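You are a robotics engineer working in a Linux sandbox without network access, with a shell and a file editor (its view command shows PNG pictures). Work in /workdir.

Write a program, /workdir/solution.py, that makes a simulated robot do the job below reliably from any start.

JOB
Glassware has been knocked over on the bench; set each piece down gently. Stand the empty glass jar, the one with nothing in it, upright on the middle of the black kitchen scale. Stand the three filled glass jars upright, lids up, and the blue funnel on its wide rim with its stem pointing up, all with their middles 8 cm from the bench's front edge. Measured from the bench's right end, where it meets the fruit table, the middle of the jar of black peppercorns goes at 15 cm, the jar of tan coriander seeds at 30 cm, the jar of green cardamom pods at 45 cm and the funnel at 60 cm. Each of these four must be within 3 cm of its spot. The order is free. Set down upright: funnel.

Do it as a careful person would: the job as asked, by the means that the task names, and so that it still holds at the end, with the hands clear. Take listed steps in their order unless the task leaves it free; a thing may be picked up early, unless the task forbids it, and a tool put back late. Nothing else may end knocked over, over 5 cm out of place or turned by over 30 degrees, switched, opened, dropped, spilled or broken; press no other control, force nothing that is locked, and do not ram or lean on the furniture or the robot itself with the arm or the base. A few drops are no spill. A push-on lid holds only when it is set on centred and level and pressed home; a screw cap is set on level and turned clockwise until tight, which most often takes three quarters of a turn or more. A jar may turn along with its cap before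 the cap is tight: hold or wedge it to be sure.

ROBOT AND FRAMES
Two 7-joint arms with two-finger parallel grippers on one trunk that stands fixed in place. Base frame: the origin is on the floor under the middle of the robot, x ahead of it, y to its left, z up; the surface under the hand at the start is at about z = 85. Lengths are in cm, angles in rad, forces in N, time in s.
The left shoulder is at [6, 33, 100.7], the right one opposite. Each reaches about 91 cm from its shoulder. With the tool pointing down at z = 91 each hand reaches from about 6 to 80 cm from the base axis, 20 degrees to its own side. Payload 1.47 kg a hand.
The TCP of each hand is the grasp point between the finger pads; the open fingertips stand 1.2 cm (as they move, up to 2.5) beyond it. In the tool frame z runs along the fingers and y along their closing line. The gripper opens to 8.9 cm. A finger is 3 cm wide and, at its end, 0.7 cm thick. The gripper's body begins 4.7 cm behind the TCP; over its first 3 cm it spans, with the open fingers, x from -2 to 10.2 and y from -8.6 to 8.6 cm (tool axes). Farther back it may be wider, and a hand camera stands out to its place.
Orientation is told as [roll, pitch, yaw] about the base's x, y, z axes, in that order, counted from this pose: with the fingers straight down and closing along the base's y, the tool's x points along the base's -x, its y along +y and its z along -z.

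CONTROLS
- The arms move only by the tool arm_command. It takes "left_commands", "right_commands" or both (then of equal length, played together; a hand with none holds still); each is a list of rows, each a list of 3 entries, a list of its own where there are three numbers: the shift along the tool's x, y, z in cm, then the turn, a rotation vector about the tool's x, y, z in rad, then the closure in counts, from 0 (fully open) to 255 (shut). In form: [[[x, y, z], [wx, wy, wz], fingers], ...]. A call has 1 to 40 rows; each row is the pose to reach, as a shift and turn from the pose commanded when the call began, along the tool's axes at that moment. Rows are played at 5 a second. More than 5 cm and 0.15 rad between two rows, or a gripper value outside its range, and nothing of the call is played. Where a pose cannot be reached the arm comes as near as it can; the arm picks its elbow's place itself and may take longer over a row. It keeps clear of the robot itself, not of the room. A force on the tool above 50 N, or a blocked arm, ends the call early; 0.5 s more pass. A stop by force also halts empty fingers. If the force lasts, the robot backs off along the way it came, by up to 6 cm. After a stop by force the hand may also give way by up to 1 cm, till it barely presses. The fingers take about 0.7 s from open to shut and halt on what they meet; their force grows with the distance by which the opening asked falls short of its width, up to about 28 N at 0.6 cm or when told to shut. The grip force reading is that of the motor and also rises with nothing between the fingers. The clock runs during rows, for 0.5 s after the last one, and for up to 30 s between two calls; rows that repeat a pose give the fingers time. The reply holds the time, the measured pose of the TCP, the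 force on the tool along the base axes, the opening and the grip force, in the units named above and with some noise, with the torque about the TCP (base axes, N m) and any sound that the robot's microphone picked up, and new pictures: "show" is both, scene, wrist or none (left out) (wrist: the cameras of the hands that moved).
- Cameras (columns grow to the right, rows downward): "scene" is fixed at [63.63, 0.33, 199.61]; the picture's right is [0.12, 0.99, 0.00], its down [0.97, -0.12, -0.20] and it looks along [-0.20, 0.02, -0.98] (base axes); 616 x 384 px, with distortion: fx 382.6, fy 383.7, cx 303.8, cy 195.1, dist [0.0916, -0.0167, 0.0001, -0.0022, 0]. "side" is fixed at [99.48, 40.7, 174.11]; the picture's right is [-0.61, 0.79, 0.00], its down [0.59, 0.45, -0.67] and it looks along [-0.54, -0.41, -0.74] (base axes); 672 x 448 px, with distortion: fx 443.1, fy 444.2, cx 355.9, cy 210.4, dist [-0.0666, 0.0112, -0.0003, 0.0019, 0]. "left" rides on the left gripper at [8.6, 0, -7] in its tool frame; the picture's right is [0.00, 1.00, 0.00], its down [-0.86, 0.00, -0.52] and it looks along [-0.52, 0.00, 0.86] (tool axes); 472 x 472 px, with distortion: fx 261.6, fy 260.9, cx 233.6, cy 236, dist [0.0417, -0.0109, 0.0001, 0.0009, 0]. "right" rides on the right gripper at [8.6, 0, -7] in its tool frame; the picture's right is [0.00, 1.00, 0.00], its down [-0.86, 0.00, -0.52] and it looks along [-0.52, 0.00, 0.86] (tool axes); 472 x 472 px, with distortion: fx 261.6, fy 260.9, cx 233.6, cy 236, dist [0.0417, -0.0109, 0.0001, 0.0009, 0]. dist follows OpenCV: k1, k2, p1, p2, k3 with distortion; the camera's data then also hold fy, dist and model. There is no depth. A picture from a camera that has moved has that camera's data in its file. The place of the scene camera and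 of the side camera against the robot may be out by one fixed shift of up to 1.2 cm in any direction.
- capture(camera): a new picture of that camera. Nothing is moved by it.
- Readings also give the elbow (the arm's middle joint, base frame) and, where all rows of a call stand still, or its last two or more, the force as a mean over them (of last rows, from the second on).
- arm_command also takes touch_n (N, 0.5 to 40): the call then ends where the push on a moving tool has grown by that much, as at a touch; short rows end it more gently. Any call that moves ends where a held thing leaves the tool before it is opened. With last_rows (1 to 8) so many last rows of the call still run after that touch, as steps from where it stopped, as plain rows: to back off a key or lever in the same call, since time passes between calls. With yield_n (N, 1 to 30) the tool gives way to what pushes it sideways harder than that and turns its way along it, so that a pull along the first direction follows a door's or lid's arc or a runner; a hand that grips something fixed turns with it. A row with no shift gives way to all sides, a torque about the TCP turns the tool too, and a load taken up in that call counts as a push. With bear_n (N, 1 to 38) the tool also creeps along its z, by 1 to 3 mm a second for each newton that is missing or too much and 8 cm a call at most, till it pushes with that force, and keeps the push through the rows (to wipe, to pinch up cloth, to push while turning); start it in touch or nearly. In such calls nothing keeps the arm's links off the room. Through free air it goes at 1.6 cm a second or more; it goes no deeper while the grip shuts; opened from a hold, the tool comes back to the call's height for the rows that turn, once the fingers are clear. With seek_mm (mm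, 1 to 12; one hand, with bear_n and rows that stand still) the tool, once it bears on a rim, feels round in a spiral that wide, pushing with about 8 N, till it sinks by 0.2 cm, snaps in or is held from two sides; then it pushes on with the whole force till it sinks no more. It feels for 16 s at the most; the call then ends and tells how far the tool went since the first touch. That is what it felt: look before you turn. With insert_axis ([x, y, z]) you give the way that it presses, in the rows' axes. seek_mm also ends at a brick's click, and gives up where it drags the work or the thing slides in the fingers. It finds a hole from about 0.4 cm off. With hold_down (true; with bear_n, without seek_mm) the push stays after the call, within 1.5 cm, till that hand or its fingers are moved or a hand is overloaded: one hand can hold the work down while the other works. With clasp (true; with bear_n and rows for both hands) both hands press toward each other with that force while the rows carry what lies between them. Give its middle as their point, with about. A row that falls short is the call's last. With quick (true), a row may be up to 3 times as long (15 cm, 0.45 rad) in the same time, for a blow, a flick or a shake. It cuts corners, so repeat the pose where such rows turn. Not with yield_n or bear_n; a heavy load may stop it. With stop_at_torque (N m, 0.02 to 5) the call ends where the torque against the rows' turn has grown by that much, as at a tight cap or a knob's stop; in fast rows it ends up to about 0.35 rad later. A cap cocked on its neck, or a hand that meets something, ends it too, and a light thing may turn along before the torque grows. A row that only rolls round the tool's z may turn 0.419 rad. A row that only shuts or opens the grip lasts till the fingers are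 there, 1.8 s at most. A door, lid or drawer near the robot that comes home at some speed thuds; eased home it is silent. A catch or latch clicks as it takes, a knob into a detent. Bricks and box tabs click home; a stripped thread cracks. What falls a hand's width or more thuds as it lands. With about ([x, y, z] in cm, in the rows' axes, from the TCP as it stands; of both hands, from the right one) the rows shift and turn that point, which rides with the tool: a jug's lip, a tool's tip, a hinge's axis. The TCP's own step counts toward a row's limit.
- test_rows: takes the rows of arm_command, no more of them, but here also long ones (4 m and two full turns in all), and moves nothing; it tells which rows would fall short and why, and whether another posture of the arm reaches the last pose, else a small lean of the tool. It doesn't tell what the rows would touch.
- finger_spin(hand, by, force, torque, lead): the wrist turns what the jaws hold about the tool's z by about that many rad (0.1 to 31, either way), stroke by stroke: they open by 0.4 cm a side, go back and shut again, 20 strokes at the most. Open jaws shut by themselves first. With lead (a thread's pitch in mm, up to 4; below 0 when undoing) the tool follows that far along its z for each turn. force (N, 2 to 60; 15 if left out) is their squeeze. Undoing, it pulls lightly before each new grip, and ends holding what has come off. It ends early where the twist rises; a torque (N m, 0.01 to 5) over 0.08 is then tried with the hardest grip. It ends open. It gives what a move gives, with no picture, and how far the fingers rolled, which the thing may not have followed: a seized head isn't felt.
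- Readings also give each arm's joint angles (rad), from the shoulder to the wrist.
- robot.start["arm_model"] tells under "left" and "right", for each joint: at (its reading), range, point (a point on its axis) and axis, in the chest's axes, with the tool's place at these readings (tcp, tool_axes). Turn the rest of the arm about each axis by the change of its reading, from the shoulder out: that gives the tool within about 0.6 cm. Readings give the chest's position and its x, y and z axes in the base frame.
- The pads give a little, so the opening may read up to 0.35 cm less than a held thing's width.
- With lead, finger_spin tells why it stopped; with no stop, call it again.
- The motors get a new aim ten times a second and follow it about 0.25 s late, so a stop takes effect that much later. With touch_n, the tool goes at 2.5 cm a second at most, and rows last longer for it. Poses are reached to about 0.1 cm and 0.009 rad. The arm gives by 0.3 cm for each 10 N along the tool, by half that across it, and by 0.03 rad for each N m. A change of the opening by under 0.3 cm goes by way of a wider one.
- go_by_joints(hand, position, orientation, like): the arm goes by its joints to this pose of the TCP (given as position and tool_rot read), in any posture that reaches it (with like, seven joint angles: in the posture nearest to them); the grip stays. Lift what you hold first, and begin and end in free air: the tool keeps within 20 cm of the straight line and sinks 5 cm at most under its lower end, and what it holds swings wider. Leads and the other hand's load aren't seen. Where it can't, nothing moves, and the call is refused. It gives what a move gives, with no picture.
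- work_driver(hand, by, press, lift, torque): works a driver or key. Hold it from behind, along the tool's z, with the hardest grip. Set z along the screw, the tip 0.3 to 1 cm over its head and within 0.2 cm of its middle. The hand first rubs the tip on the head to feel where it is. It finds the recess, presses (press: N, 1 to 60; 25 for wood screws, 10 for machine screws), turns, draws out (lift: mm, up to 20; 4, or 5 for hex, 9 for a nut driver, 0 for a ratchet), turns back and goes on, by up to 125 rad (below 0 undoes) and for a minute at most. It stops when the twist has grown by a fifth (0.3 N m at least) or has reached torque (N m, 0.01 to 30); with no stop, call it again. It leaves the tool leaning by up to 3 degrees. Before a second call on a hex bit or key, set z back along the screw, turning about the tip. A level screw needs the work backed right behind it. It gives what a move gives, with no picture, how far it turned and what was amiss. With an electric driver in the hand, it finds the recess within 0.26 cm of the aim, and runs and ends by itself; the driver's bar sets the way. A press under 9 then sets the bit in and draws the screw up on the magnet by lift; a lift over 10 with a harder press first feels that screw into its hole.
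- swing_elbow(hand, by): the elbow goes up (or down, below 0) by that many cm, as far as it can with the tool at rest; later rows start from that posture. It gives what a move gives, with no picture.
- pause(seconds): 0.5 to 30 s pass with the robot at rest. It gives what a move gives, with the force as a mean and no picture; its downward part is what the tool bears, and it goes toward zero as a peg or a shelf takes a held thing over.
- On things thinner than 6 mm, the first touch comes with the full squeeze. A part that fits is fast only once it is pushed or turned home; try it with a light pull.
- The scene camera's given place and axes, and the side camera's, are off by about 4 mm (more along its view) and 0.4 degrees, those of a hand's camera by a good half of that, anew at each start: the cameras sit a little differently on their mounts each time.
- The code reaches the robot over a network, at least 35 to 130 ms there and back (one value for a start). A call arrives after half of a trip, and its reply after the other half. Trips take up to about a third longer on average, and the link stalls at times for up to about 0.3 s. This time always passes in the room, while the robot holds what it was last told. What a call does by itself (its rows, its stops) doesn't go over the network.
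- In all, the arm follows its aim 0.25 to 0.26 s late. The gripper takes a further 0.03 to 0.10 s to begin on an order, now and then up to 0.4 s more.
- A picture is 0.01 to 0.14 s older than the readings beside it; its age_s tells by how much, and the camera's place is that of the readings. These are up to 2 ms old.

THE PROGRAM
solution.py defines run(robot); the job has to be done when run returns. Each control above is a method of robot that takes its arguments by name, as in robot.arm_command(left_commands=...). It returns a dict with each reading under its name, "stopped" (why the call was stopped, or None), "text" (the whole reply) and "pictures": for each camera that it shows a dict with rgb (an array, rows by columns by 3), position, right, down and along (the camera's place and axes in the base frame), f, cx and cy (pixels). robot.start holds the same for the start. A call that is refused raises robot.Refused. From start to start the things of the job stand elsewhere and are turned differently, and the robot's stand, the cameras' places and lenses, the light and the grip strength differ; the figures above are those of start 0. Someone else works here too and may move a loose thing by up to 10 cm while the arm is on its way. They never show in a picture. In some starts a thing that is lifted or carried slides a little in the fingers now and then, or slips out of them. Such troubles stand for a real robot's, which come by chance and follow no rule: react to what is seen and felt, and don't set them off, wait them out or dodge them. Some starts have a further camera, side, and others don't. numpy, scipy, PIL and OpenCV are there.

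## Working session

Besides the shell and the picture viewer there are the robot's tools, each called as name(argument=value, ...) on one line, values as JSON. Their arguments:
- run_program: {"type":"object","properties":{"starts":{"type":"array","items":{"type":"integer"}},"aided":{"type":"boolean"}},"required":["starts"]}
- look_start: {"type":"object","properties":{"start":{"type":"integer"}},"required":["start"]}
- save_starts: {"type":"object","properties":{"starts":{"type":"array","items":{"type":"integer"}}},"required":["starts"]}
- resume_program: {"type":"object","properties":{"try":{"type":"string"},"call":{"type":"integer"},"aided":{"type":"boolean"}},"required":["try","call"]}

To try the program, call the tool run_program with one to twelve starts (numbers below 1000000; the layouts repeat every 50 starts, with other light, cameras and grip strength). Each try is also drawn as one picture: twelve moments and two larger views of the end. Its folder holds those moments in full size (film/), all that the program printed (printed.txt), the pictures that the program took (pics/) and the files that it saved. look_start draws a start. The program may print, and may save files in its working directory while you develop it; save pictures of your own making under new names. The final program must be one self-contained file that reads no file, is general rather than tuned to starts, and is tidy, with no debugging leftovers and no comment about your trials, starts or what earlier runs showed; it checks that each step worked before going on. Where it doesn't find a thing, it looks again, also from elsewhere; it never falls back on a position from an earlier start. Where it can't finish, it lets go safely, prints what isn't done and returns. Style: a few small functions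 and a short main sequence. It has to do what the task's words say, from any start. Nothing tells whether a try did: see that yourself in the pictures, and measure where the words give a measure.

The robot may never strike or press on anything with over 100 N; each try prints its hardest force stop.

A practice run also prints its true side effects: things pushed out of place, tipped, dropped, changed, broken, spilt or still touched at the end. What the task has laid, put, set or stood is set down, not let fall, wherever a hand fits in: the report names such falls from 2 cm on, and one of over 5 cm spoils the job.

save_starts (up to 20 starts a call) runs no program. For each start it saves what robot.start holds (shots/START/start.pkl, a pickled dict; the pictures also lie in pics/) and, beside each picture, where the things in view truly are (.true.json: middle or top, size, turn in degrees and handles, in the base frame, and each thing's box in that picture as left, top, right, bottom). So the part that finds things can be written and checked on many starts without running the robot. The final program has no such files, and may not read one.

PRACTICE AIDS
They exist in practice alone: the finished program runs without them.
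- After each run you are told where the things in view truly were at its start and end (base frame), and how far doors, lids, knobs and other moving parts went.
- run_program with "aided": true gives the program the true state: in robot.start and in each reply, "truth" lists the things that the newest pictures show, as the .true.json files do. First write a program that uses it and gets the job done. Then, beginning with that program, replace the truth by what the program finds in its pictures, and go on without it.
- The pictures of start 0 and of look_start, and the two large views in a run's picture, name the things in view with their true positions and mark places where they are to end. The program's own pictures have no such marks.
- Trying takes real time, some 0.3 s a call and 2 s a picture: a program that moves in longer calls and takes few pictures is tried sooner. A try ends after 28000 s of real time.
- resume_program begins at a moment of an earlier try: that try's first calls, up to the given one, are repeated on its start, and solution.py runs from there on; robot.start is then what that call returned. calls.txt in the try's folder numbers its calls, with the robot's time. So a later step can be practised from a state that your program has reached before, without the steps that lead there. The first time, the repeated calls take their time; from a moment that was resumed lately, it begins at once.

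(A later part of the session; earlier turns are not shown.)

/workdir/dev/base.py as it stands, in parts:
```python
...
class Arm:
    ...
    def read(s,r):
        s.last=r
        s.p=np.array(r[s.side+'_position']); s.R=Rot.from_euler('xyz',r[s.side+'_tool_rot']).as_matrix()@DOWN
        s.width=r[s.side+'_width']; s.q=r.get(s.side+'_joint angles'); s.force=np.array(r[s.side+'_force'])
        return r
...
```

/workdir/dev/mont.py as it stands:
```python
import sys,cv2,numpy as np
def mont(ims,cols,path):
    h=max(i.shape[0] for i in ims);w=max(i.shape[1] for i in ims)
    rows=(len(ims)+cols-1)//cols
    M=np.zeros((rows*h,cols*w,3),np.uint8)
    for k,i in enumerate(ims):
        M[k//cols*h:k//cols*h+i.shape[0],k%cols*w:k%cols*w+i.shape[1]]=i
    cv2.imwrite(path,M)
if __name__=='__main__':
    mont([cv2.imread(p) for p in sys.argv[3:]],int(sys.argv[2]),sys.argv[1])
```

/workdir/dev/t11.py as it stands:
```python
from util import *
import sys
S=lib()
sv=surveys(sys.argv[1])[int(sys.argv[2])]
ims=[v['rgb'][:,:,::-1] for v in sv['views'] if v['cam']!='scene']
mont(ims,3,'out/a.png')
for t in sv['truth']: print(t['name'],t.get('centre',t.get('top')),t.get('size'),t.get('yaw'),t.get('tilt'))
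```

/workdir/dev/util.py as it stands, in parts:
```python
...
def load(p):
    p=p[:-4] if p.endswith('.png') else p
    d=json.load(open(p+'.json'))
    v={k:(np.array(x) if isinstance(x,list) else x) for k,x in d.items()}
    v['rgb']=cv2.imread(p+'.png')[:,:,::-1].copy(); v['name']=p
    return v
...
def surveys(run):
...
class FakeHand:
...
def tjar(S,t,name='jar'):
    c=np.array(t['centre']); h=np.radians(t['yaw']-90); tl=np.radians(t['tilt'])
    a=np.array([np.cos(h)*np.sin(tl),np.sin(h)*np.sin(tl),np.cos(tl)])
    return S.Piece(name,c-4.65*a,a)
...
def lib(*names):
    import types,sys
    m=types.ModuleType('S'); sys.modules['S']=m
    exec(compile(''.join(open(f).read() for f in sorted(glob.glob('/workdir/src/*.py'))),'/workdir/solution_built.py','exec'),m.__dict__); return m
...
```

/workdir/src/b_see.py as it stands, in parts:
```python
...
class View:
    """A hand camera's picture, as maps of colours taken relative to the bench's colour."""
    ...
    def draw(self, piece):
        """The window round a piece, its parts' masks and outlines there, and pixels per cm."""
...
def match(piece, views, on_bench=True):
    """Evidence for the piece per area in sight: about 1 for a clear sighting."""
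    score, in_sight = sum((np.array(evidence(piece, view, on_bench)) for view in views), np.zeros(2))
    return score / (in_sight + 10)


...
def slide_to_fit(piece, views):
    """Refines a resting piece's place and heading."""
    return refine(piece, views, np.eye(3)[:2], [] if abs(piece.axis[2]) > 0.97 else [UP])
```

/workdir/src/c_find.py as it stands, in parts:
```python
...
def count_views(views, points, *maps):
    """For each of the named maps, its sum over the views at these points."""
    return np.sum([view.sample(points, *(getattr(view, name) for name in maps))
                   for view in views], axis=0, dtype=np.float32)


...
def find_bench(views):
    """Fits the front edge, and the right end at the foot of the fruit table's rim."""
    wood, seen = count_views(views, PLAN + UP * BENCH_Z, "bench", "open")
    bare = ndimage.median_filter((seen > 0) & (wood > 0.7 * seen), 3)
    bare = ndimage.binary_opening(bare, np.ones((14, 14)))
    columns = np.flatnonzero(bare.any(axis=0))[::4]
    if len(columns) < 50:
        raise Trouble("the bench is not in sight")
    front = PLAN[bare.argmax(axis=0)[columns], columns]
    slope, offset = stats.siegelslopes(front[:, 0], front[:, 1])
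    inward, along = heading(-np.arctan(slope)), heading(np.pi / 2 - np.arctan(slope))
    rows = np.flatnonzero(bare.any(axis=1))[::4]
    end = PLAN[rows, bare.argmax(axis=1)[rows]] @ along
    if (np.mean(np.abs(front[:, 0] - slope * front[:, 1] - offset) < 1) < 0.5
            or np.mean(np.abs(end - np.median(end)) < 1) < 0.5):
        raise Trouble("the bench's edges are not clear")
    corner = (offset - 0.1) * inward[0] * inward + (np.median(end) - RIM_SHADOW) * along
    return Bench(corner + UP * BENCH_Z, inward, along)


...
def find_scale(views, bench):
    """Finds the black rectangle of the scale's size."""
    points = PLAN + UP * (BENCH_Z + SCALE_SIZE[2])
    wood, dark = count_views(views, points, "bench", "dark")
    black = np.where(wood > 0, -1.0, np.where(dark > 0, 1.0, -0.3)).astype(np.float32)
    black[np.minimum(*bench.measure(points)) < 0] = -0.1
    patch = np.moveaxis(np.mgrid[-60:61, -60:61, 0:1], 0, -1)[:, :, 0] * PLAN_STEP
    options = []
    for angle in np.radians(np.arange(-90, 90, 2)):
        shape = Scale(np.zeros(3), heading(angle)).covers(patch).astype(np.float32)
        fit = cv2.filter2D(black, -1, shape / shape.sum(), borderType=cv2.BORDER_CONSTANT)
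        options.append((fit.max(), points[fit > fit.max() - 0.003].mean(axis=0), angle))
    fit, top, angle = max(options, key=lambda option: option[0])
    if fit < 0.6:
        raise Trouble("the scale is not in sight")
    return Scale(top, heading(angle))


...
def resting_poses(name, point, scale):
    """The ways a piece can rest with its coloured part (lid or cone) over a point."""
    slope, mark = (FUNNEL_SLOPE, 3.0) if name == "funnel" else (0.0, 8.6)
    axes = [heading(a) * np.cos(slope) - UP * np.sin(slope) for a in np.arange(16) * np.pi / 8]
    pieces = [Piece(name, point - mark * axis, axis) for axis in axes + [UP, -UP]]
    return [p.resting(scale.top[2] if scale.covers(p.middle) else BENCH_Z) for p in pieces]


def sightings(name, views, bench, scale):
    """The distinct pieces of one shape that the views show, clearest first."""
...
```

View /workdir/out/a.png

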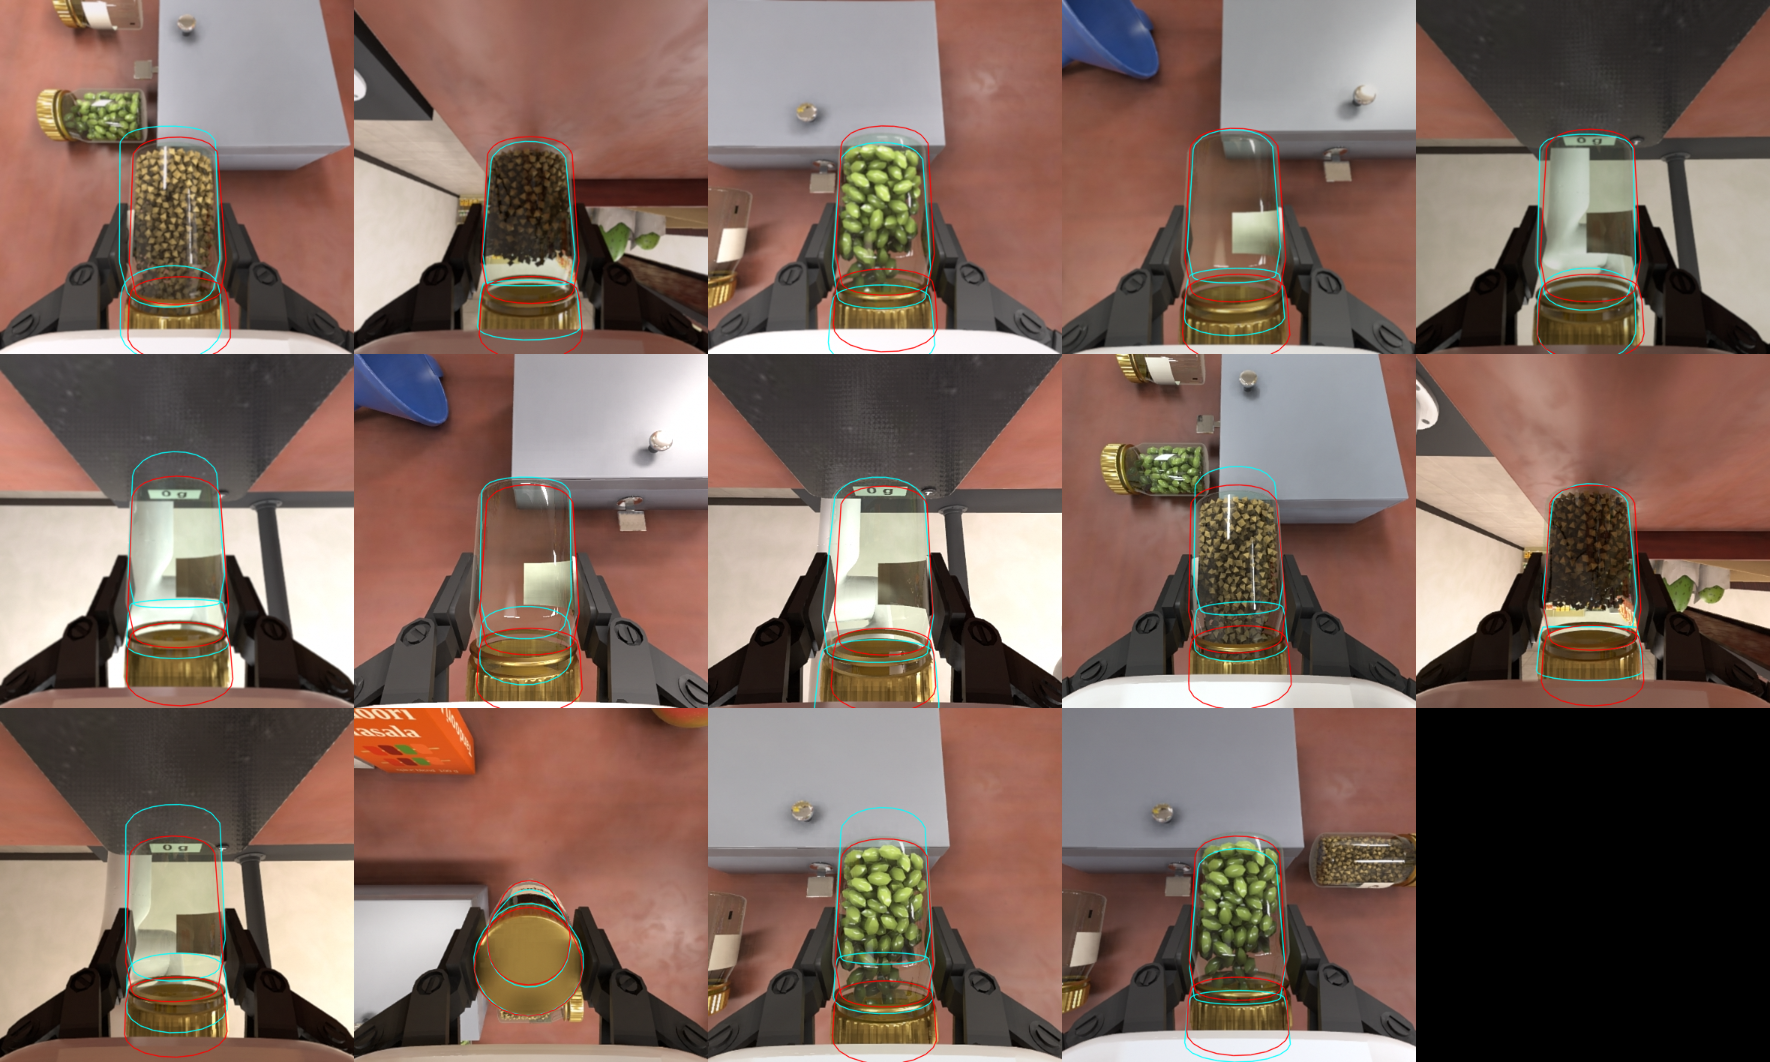

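```bash
cd /workdir && python3 dev/t11.py runs/006_start1 0
```

```text
glass spice jar [53.1, 1.9, 87.7] [5.4, 5.4, 9.3] -90.0 90
kitchen scale pan [40.8, 28.0, 86.8] [14.6, 14.0] -90.0 None
glass spice jar [54.1, -13.8, 87.7] [5.4, 5.4, 9.3] -90.0 90
packing bench [40.0, 50.0, 85.0] [180.0, 23.0] -90.0 None
glass spice jar [62.0, -25.1, 87.7] [5.4, 5.4, 9.3] 0.0 90
glass spice jar [71.4, -26.3, 89.6] [5.4, 5.4, 9.3] 68.0 0
funnel [73.3, 19.4, 87.4] [13.5, 11.5, 12.5] -8.0 113
kitchen scale [39.0, 28.0, 85.9] [17.0, 22.0, 1.8] -90.0 0
kitchen scale tare button [30.4, 22.5, 86.9] None None None
lid [62.0, -29.4, 87.7] [5.1, 5.1, 1.5] 0.0 90
flour scoop [64.0, 42.5, 87.1] [21.9, 7.5, 4.1] 0.0 0
chickpea tub [62.0, 55.0, 88.8] [14.0, 13.6, 7.5] -90.0 0
papaya [59.7, -68.2, 94.7] [19.1, 7.9, 7.9] -172.0 88
papaya [43.5, -69.5, 86.1] [16.3, 8.4, 8.4] 89.0 21
lid [49.9, -13.8, 87.7] [5.1, 5.1, 1.5] -90.0 90
papaya [35.3, -70.3, 84.5] [16.3, 8.3, 8.3] -90.0 15
```

View /workdir/out/a.png

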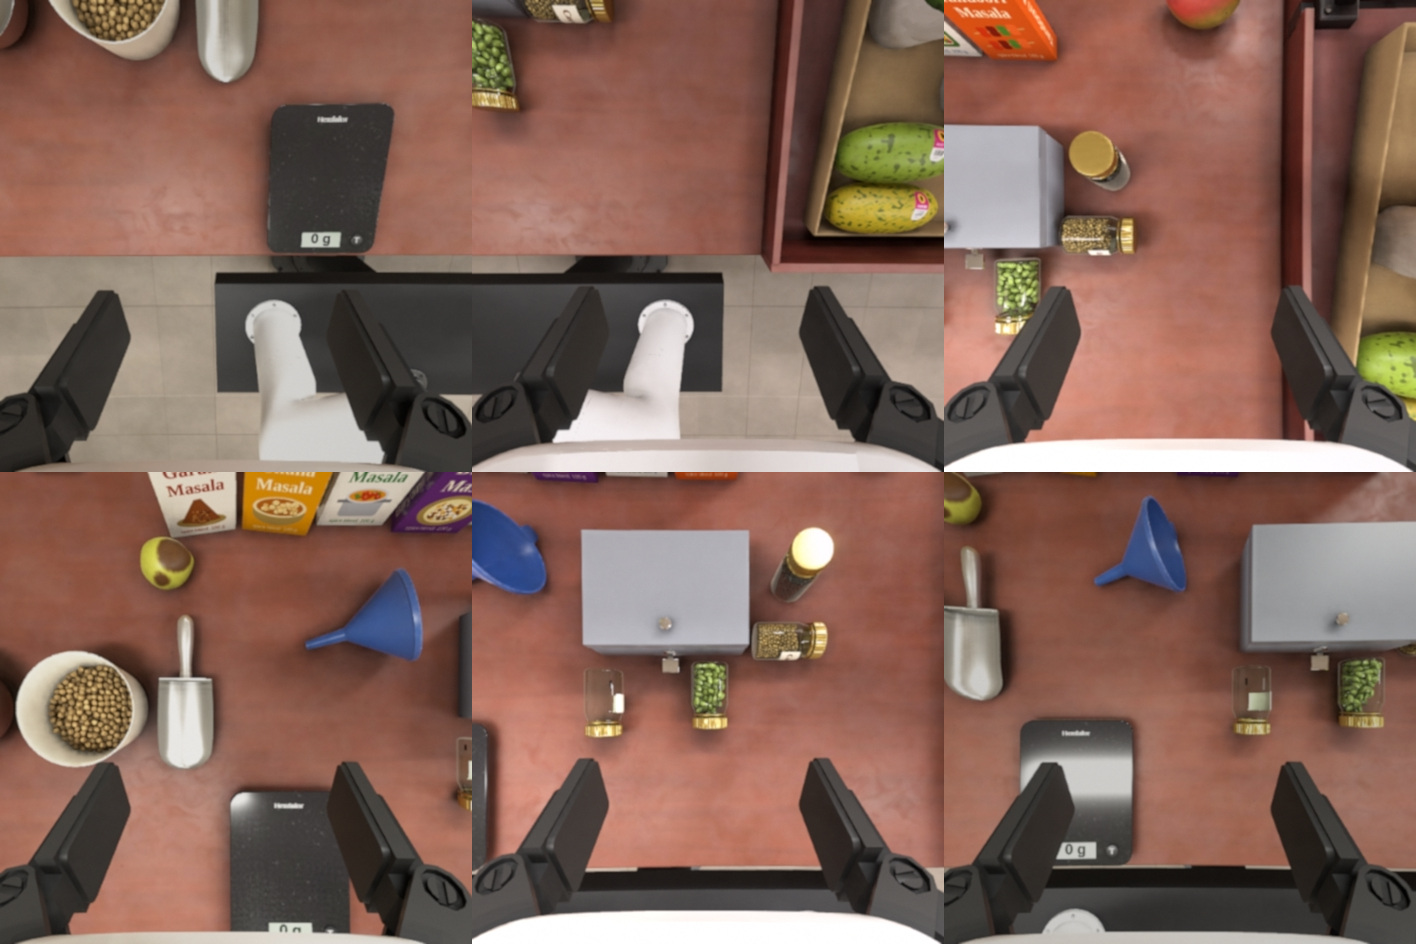

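```bash
cd /workdir && cat > dev/t12.py <<'E'
from util import *
import time,sys
S=lib()
def feats(j,V):
    T=np.zeros(6);n=0
    for v in V:
        d=v.draw(j)
        if d is None: continue
        w,(lo,up),_,z=d
        wh=np.maximum(lo,up); k=np.ones((2*int(.9*z)+1,)*2,np.uint8)
        halo=cv2.dilate(up,k)*(1-cv2.dilate(wh,np.ones((3,3),np.uint8)))
        o=v.open[w]
        T+=np.array([(up*o).sum(),(up*(v.gold[w]>0)).sum(),(halo*o).sum(),(halo*(v.bench[w]|v.dark[w])).sum(),(wh*o).sum(),(halo*v.bench[w]).sum()])/z**2
        n+=(up*(v.gold[w]>0)).sum()/z**2>4
    return n,T[1]/(T[0]+1),T[3]/(T[2]+1),T[5]/(T[2]+1),T[4]
rows=[]
for run in sorted(glob.glob('runs/006_*'))[int(sys.argv[1])::2]:
  b=None
  for k,sv in enumerate(surveys(run)):
    V=[S.View(v,FakeHand(v)) for v in sv['views'] if v['cam']!='scene']
    b=b or S.find_bench(V); sc=S.find_scale(V,b)
    TJ=[tjar(S,t) for t in sv['truth'] if t['name']=='glass spice jar']
    for t in TJ: 
        j=S.slide_to_fit(t,V); rows.append(('T',run[9:],k,*j.middle,j.axis[2],S.match(j,V),*feats(j,V)))
    for j in S.sightings('jar',V,b,sc):
        T=min(TJ,key=lambda t:np.linalg.norm(t.middle-j.middle)); e=np.linalg.norm(T.middle-j.middle)
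        if e>1.5 or T.axis@j.axis<.9: rows.append(('F' if e>4 else 'W',run[9:],k,*j.middle,j.axis[2],S.match(j,V),*feats(j,V)))
pickle.dump(rows,open('out/f%s.pkl'%sys.argv[1],'wb'))
E
sed -i 's/for axis in axes + \[UP, -UP\]\]/for axis in axes + [UP]]/' src/c_find.py
(OMP_NUM_THREADS=1 python3 dev/t12.py 0 & OMP_NUM_THREADS=1 python3 dev/t12.py 1; wait)
python3 - <<'E'
import pickle,numpy as np
R=pickle.load(open('out/f0.pkl','rb'))+pickle.load(open('out/f1.pkl','rb'))
f=lambda r:'%s %s %d (%3.0f %3.0f %3.0f) az%.0f m%.2f n%d gold%.2f halo%.2f %.2f area%.0f'%r
T=[r for r in R if r[0]=='T']; print(len(T))
for k in (7,8,9,10,12):
    for r in sorted(T,key=lambda r:r[k])[:4]: print(f(r))
    print()
F=[r for r in R if r[0]!='T' and r[8]>=1 and r[7]>.25]
for r in sorted(F,key=lambda r:-r[10]*r[9])[:25]: print(f(r))
E
```

```text
Traceback (most recent call last):
  File "/workdir/dev/t12.py", line 21, in <module>
    b=b or S.find_bench(V); sc=S.find_scale(V,b)
                               ~~~~~~~~~~~~^^^^^
  File "/workdir/solution_built.py", line 362, in find_scale
S.Trouble: the scale is not in sight
Traceback (most recent call last):
  File "<stdin>", line 2, in <module>
FileNotFoundError: [Errno 2] No such file or directory: 'out/f1.pkl'
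```

```bash
cd /workdir && cat > dev/t13.py <<'E'
from util import *
S=lib()
ims=[]
for run in sorted(glob.glob('runs/006_*'))[1::2]:
  b=None
  for k,sv in enumerate(surveys(run)):
    V=[S.View(v,FakeHand(v)) for v in sv['views'] if v['cam']!='scene']
    b=b or S.find_bench(V)
    try: sc=S.find_scale(V,b)
    except S.Trouble:
        print(run,k)
        for v in V:
            im=v.camera['rgb'][:,:,::-1].copy(); ims.append(cv2.resize(im,(300,300)))
        for v in V:
            im=np.dstack([v.dark,v.bench,v.gold>0]).astype(np.uint8)*255; ims.append(cv2.resize(im,(300,300)))
mont(ims[:24],6,'out/a.png')
E
python3 dev/t13.py
```

```text
runs/006_start18 1
```

View /workdir/out/a.png

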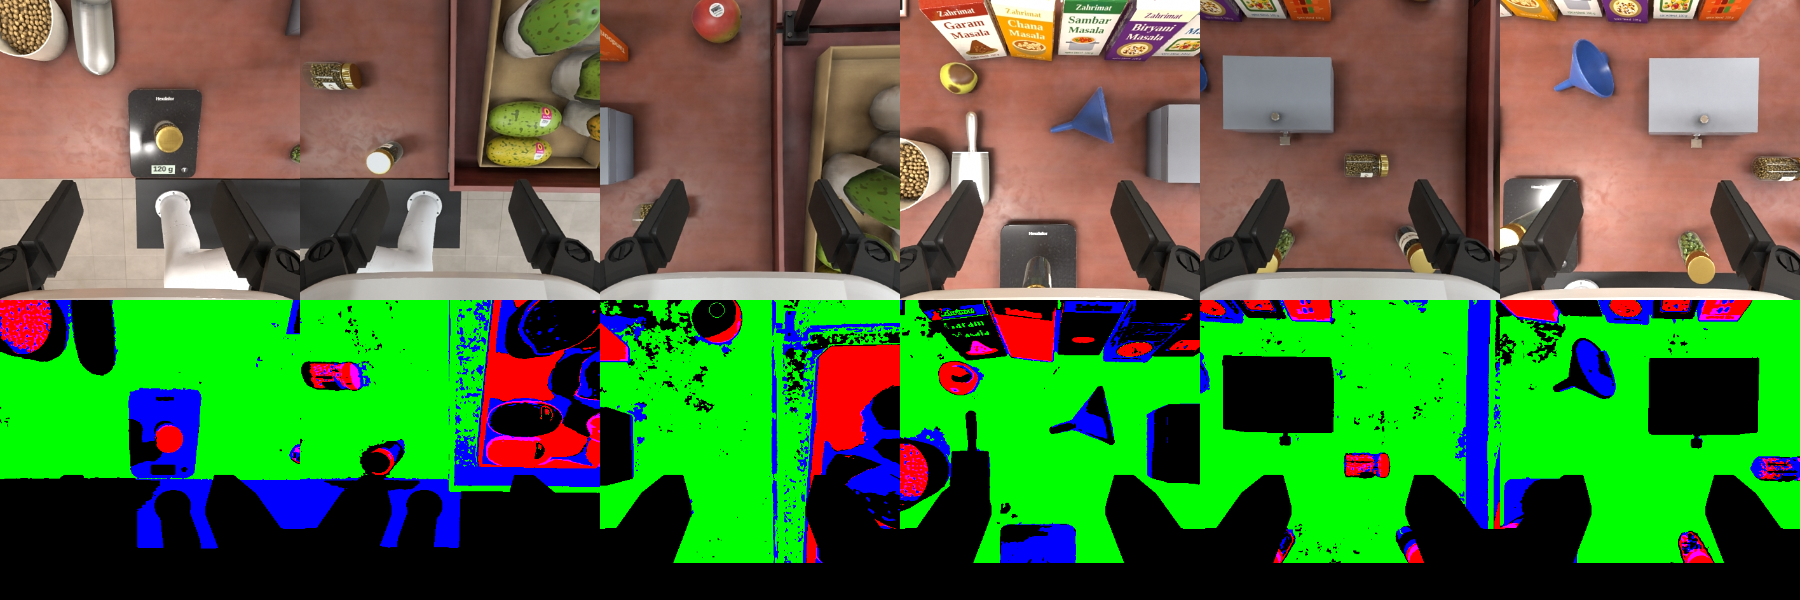

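```bash
cd /workdir && sed -i 's/if fit < 0.6:/if fit < 0.3:/' src/c_find.py && cat > dev/t14.py <<'E'
from util import *
S=lib()
ims=[]
for run in sorted(glob.glob('runs/006_*')):
  for k,sv in enumerate(surveys(run)[:1]):
    V=[S.View(v,FakeHand(v)) for v in sv['views'] if v['cam']!='scene']
    B=[t for t in sv['truth'] if t['name']=='packing bench'][0]['top']; fx,ey=B[0]-13,B[1]-102
    P=(S.PLAN+S.UP*85)[:,:200]
    for v in V: v.l2=v.light*v.open
    wood,seen,light=S.count_views(V,P,'bench','open','l2')
    a=np.clip(light/np.maximum(seen,1)*170,0,255); c=wood/np.maximum(seen,1)*255
    im=np.dstack([np.hstack([a,c])]*3).astype(np.uint8)
    for o in (0,200): im[:12,o+int((ey+75)*4)]=(0,0,255);im[-12:,o+int((ey+75)*4)]=(0,0,255)
    ims.append(im)
mont(ims,4,'out/a.png')
E
python3 dev/t14.py
```

```text
(no output)
```

View /workdir/out/a.png

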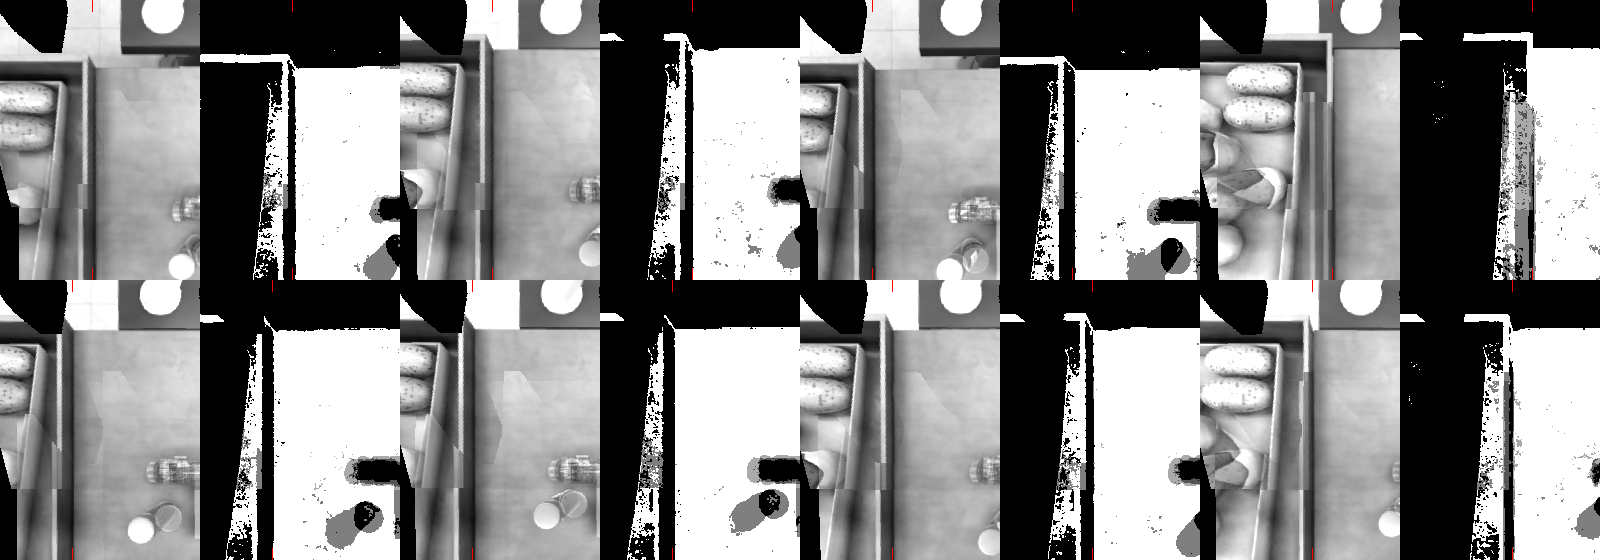

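```bash
cd /workdir && python3 - <<'E'
s=open('src/c_find.py').read()
s=s.replace("""bare = ndimage.median_filter((seen > 0) & (wood > 0.7 * seen), 3)
    bare = ndimage.binary_opening(bare, np.ones((14, 14)))""","""bare = (seen > 0) & (ndimage.uniform_filter(wood / (seen + 1e-3), (9, 1)) > 0.7)
    bare = ndimage.grey_opening(ndimage.median_filter(bare, 5), (25, 33))""")
open('src/c_find.py','w').write(s)
E
cat > dev/t15.py <<'E'
from util import *
S=lib()
for run in sorted(glob.glob('runs/006_*')):
  for k,sv in enumerate(surveys(run)):
    V=[S.View(v,FakeHand(v)) for v in sv['views'] if v['cam']!='scene']
    B=[t for t in sv['truth'] if t['name']=='packing bench'][0]['top']; fx,ey=B[0]-13,B[1]-102
    try:
        b=S.find_bench(V); sc=S.find_scale(V,b)
        print(run,k,ey,b.corner[:2]-[fx,ey],b.inward[1].round(3),'scale',sc.top[:2]-[fx+12,ey+80],sc.axis[1].round(2))
    except S.Trouble as e: print(run,k,e)
E
python3 dev/t15.py
(OMP_NUM_THREADS=1 python3 dev/t12.py 0 & OMP_NUM_THREADS=1 python3 dev/t12.py 1; wait)
cat > dev/t12b.py <<'E'
import pickle,numpy as np
R=pickle.load(open('out/f0.pkl','rb'))+pickle.load(open('out/f1.pkl','rb'))
f=lambda r:'%s %s %d (%3.0f %3.0f %3.0f) az%.0f m%.2f n%d gold%.2f halo%.2f %.2f area%.0f'%r
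T=[r for r in R if r[0]=='T']; print(len(T))
for k in (7,8,9,10):
    for r in sorted(T,key=lambda r:r[k])[:4]: print(f(r))
    print()
F=[r for r in R if r[0]!='T' and r[8]>=1 and r[7]>.25]
for r in sorted(F,key=lambda r:-r[10]*r[9])[:16]: print(f(r))
E
python3 dev/t12b.py
```

```text
runs/006_start1 0 -52.0 [0.4 0.3] 0.0 scale [-0.12  0.38] 0.0
runs/006_start1 1 -52.0 [ 1.36 -0.06] 0.008 scale [-0.12  0.38] 0.0
runs/006_start12 0 -52.0 [ 0.65 -0.45] 0.0 scale [-0.25  0.38] 0.0
runs/006_start12 1 the bench's edges are not clear
runs/006_start16 0 -57.0 [0.9  0.05] -0.0 scale [0.25 0.5 ] 0.0
runs/006_start16 1 the bench's edges are not clear
runs/006_start18 0 -42.0 [0.39 0.22] -0.006 scale [0.   0.25] 0.0
runs/006_start18 1 -42.0 [0.67 0.57] -0.009 scale [0.   0.25] 0.0
runs/006_start2 0 -57.0 [ 0.9 -0.2] 0.0 scale [-0.25  0.  ] 0.0
runs/006_start2 1 -57.0 [ 0.99 -0.34] 0.005 scale [-0.25 -0.12] 0.0
runs/006_start4 0 -57.0 [0.3  0.21] -0.006 scale [0.12 0.  ] 0.0
runs/006_start4 1 the bench's edges are not clear
runs/006_start7 0 -52.0 [ 0.65 -0.2 ] 0.0 scale [ 0.   -0.25] 0.0
runs/006_start7 1 the bench's edges are not clear
runs/006_start9 0 -47.0 [ 0.9 -0.2] -0.0 scale [-0.12  0.38] 0.0
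runs/006_start9 1 -47.0 [ 1.15 -0.2 ] -0.0 scale [-0.12  0.38] 0.0
64
T start16 1 ( 35 -28  90) az1 m0.22 n1 gold0.27 halo0.59 0.53 area67
T start18 1 ( 30 -27  90) az1 m0.39 n2 gold0.42 halo0.24 0.23 area77
T start7 0 ( 48   2  88) az0 m0.50 n1 gold0.66 halo0.87 0.85 area118
T start9 0 ( 48   7  88) az0 m0.50 n1 gold0.76 halo0.89 0.86 area156

T start1 1 ( 34  -7  90) az1 m0.95 n1 gold0.87 halo0.83 0.49 area71
T start1 1 ( 35 -37  90) az1 m1.16 n1 gold0.84 halo0.77 0.77 area42
T start16 1 ( 35 -28  90) az1 m0.22 n1 gold0.27 halo0.59 0.53 area67
T start16 1 ( 35 -42  90) az1 m1.21 n1 gold0.96 halo0.90 0.90 area57

T start16 1 ( 35 -28  90) az1 m0.22 n1 gold0.27 halo0.59 0.53 area67
T start4 1 ( 30 -28  90) az1 m0.70 n2 gold0.42 halo0.55 0.53 area77
T start18 1 ( 30 -27  90) az1 m0.39 n2 gold0.42 halo0.24 0.23 area77
T start12 1 ( 30 -23  90) az1 m0.79 n2 gold0.49 halo0.57 0.55 area96

T start18 1 ( 30 -27  90) az1 m0.39 n2 gold0.42 halo0.24 0.23 area77
T start7 1 ( 30 -22  90) az1 m0.80 n2 gold0.53 halo0.47 0.46 area97
T start1 1 ( 35 -22  90) az1 m0.87 n2 gold0.57 halo0.48 0.35 area122
T start16 0 ( 72 -32  90) az1 m1.00 n2 gold0.60 halo0.51 0.50 area107

F start16 0 ( 92 -20  88) az0 m0.95 n1 gold0.94 halo0.86 0.53 area46
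F start18 1 ( 87  -5  88) az0 m1.07 n3 gold0.90 halo0.88 0.61 area89
F start1 1 ( 92 -15  88) az0 m0.91 n1 gold0.94 halo0.83 0.54 area52
F start18 0 ( 87  -5  88) az0 m1.00 n3 gold0.90 halo0.78 0.56 area113
F start9 1 ( 88 -11  88) az0 m0.86 n3 gold0.90 halo0.77 0.49 area132
F start9 0 ( 88 -11  88) az0 m0.83 n3 gold0.90 halo0.76 0.48 area132
F start12 1 ( 88 -15  88) az0 m0.84 n3 gold0.89 halo0.76 0.55 area135
F start12 0 ( 88 -15  88) az0 m0.86 n3 gold0.90 halo0.75 0.55 area127
F start16 1 ( 94 -19  88) az0 m1.04 n1 gold0.96 halo0.69 0.26 area34
F start2 0 ( 79  40  88) az0 m0.43 n2 gold0.86 halo0.76 0.68 area148
F start4 0 ( 80  40  88) az0 m0.45 n2 gold0.86 halo0.75 0.68 area143
F start7 1 ( 88 -16  88) az0 m0.80 n3 gold0.90 halo0.71 0.50 area128
F start4 1 ( 80  40  88) az0 m0.43 n2 gold0.86 halo0.74 0.68 area148
F start16 1 ( 85  41  88) az0 m0.60 n2 gold0.85 halo0.73 0.56 area117
W start18 1 ( 37  39  89) az0 m0.46 n1 gold0.93 halo0.67 0.00 area102
F start2 0 ( 88 -21  88) az0 m0.77 n3 gold0.89 halo0.70 0.44 area114
```

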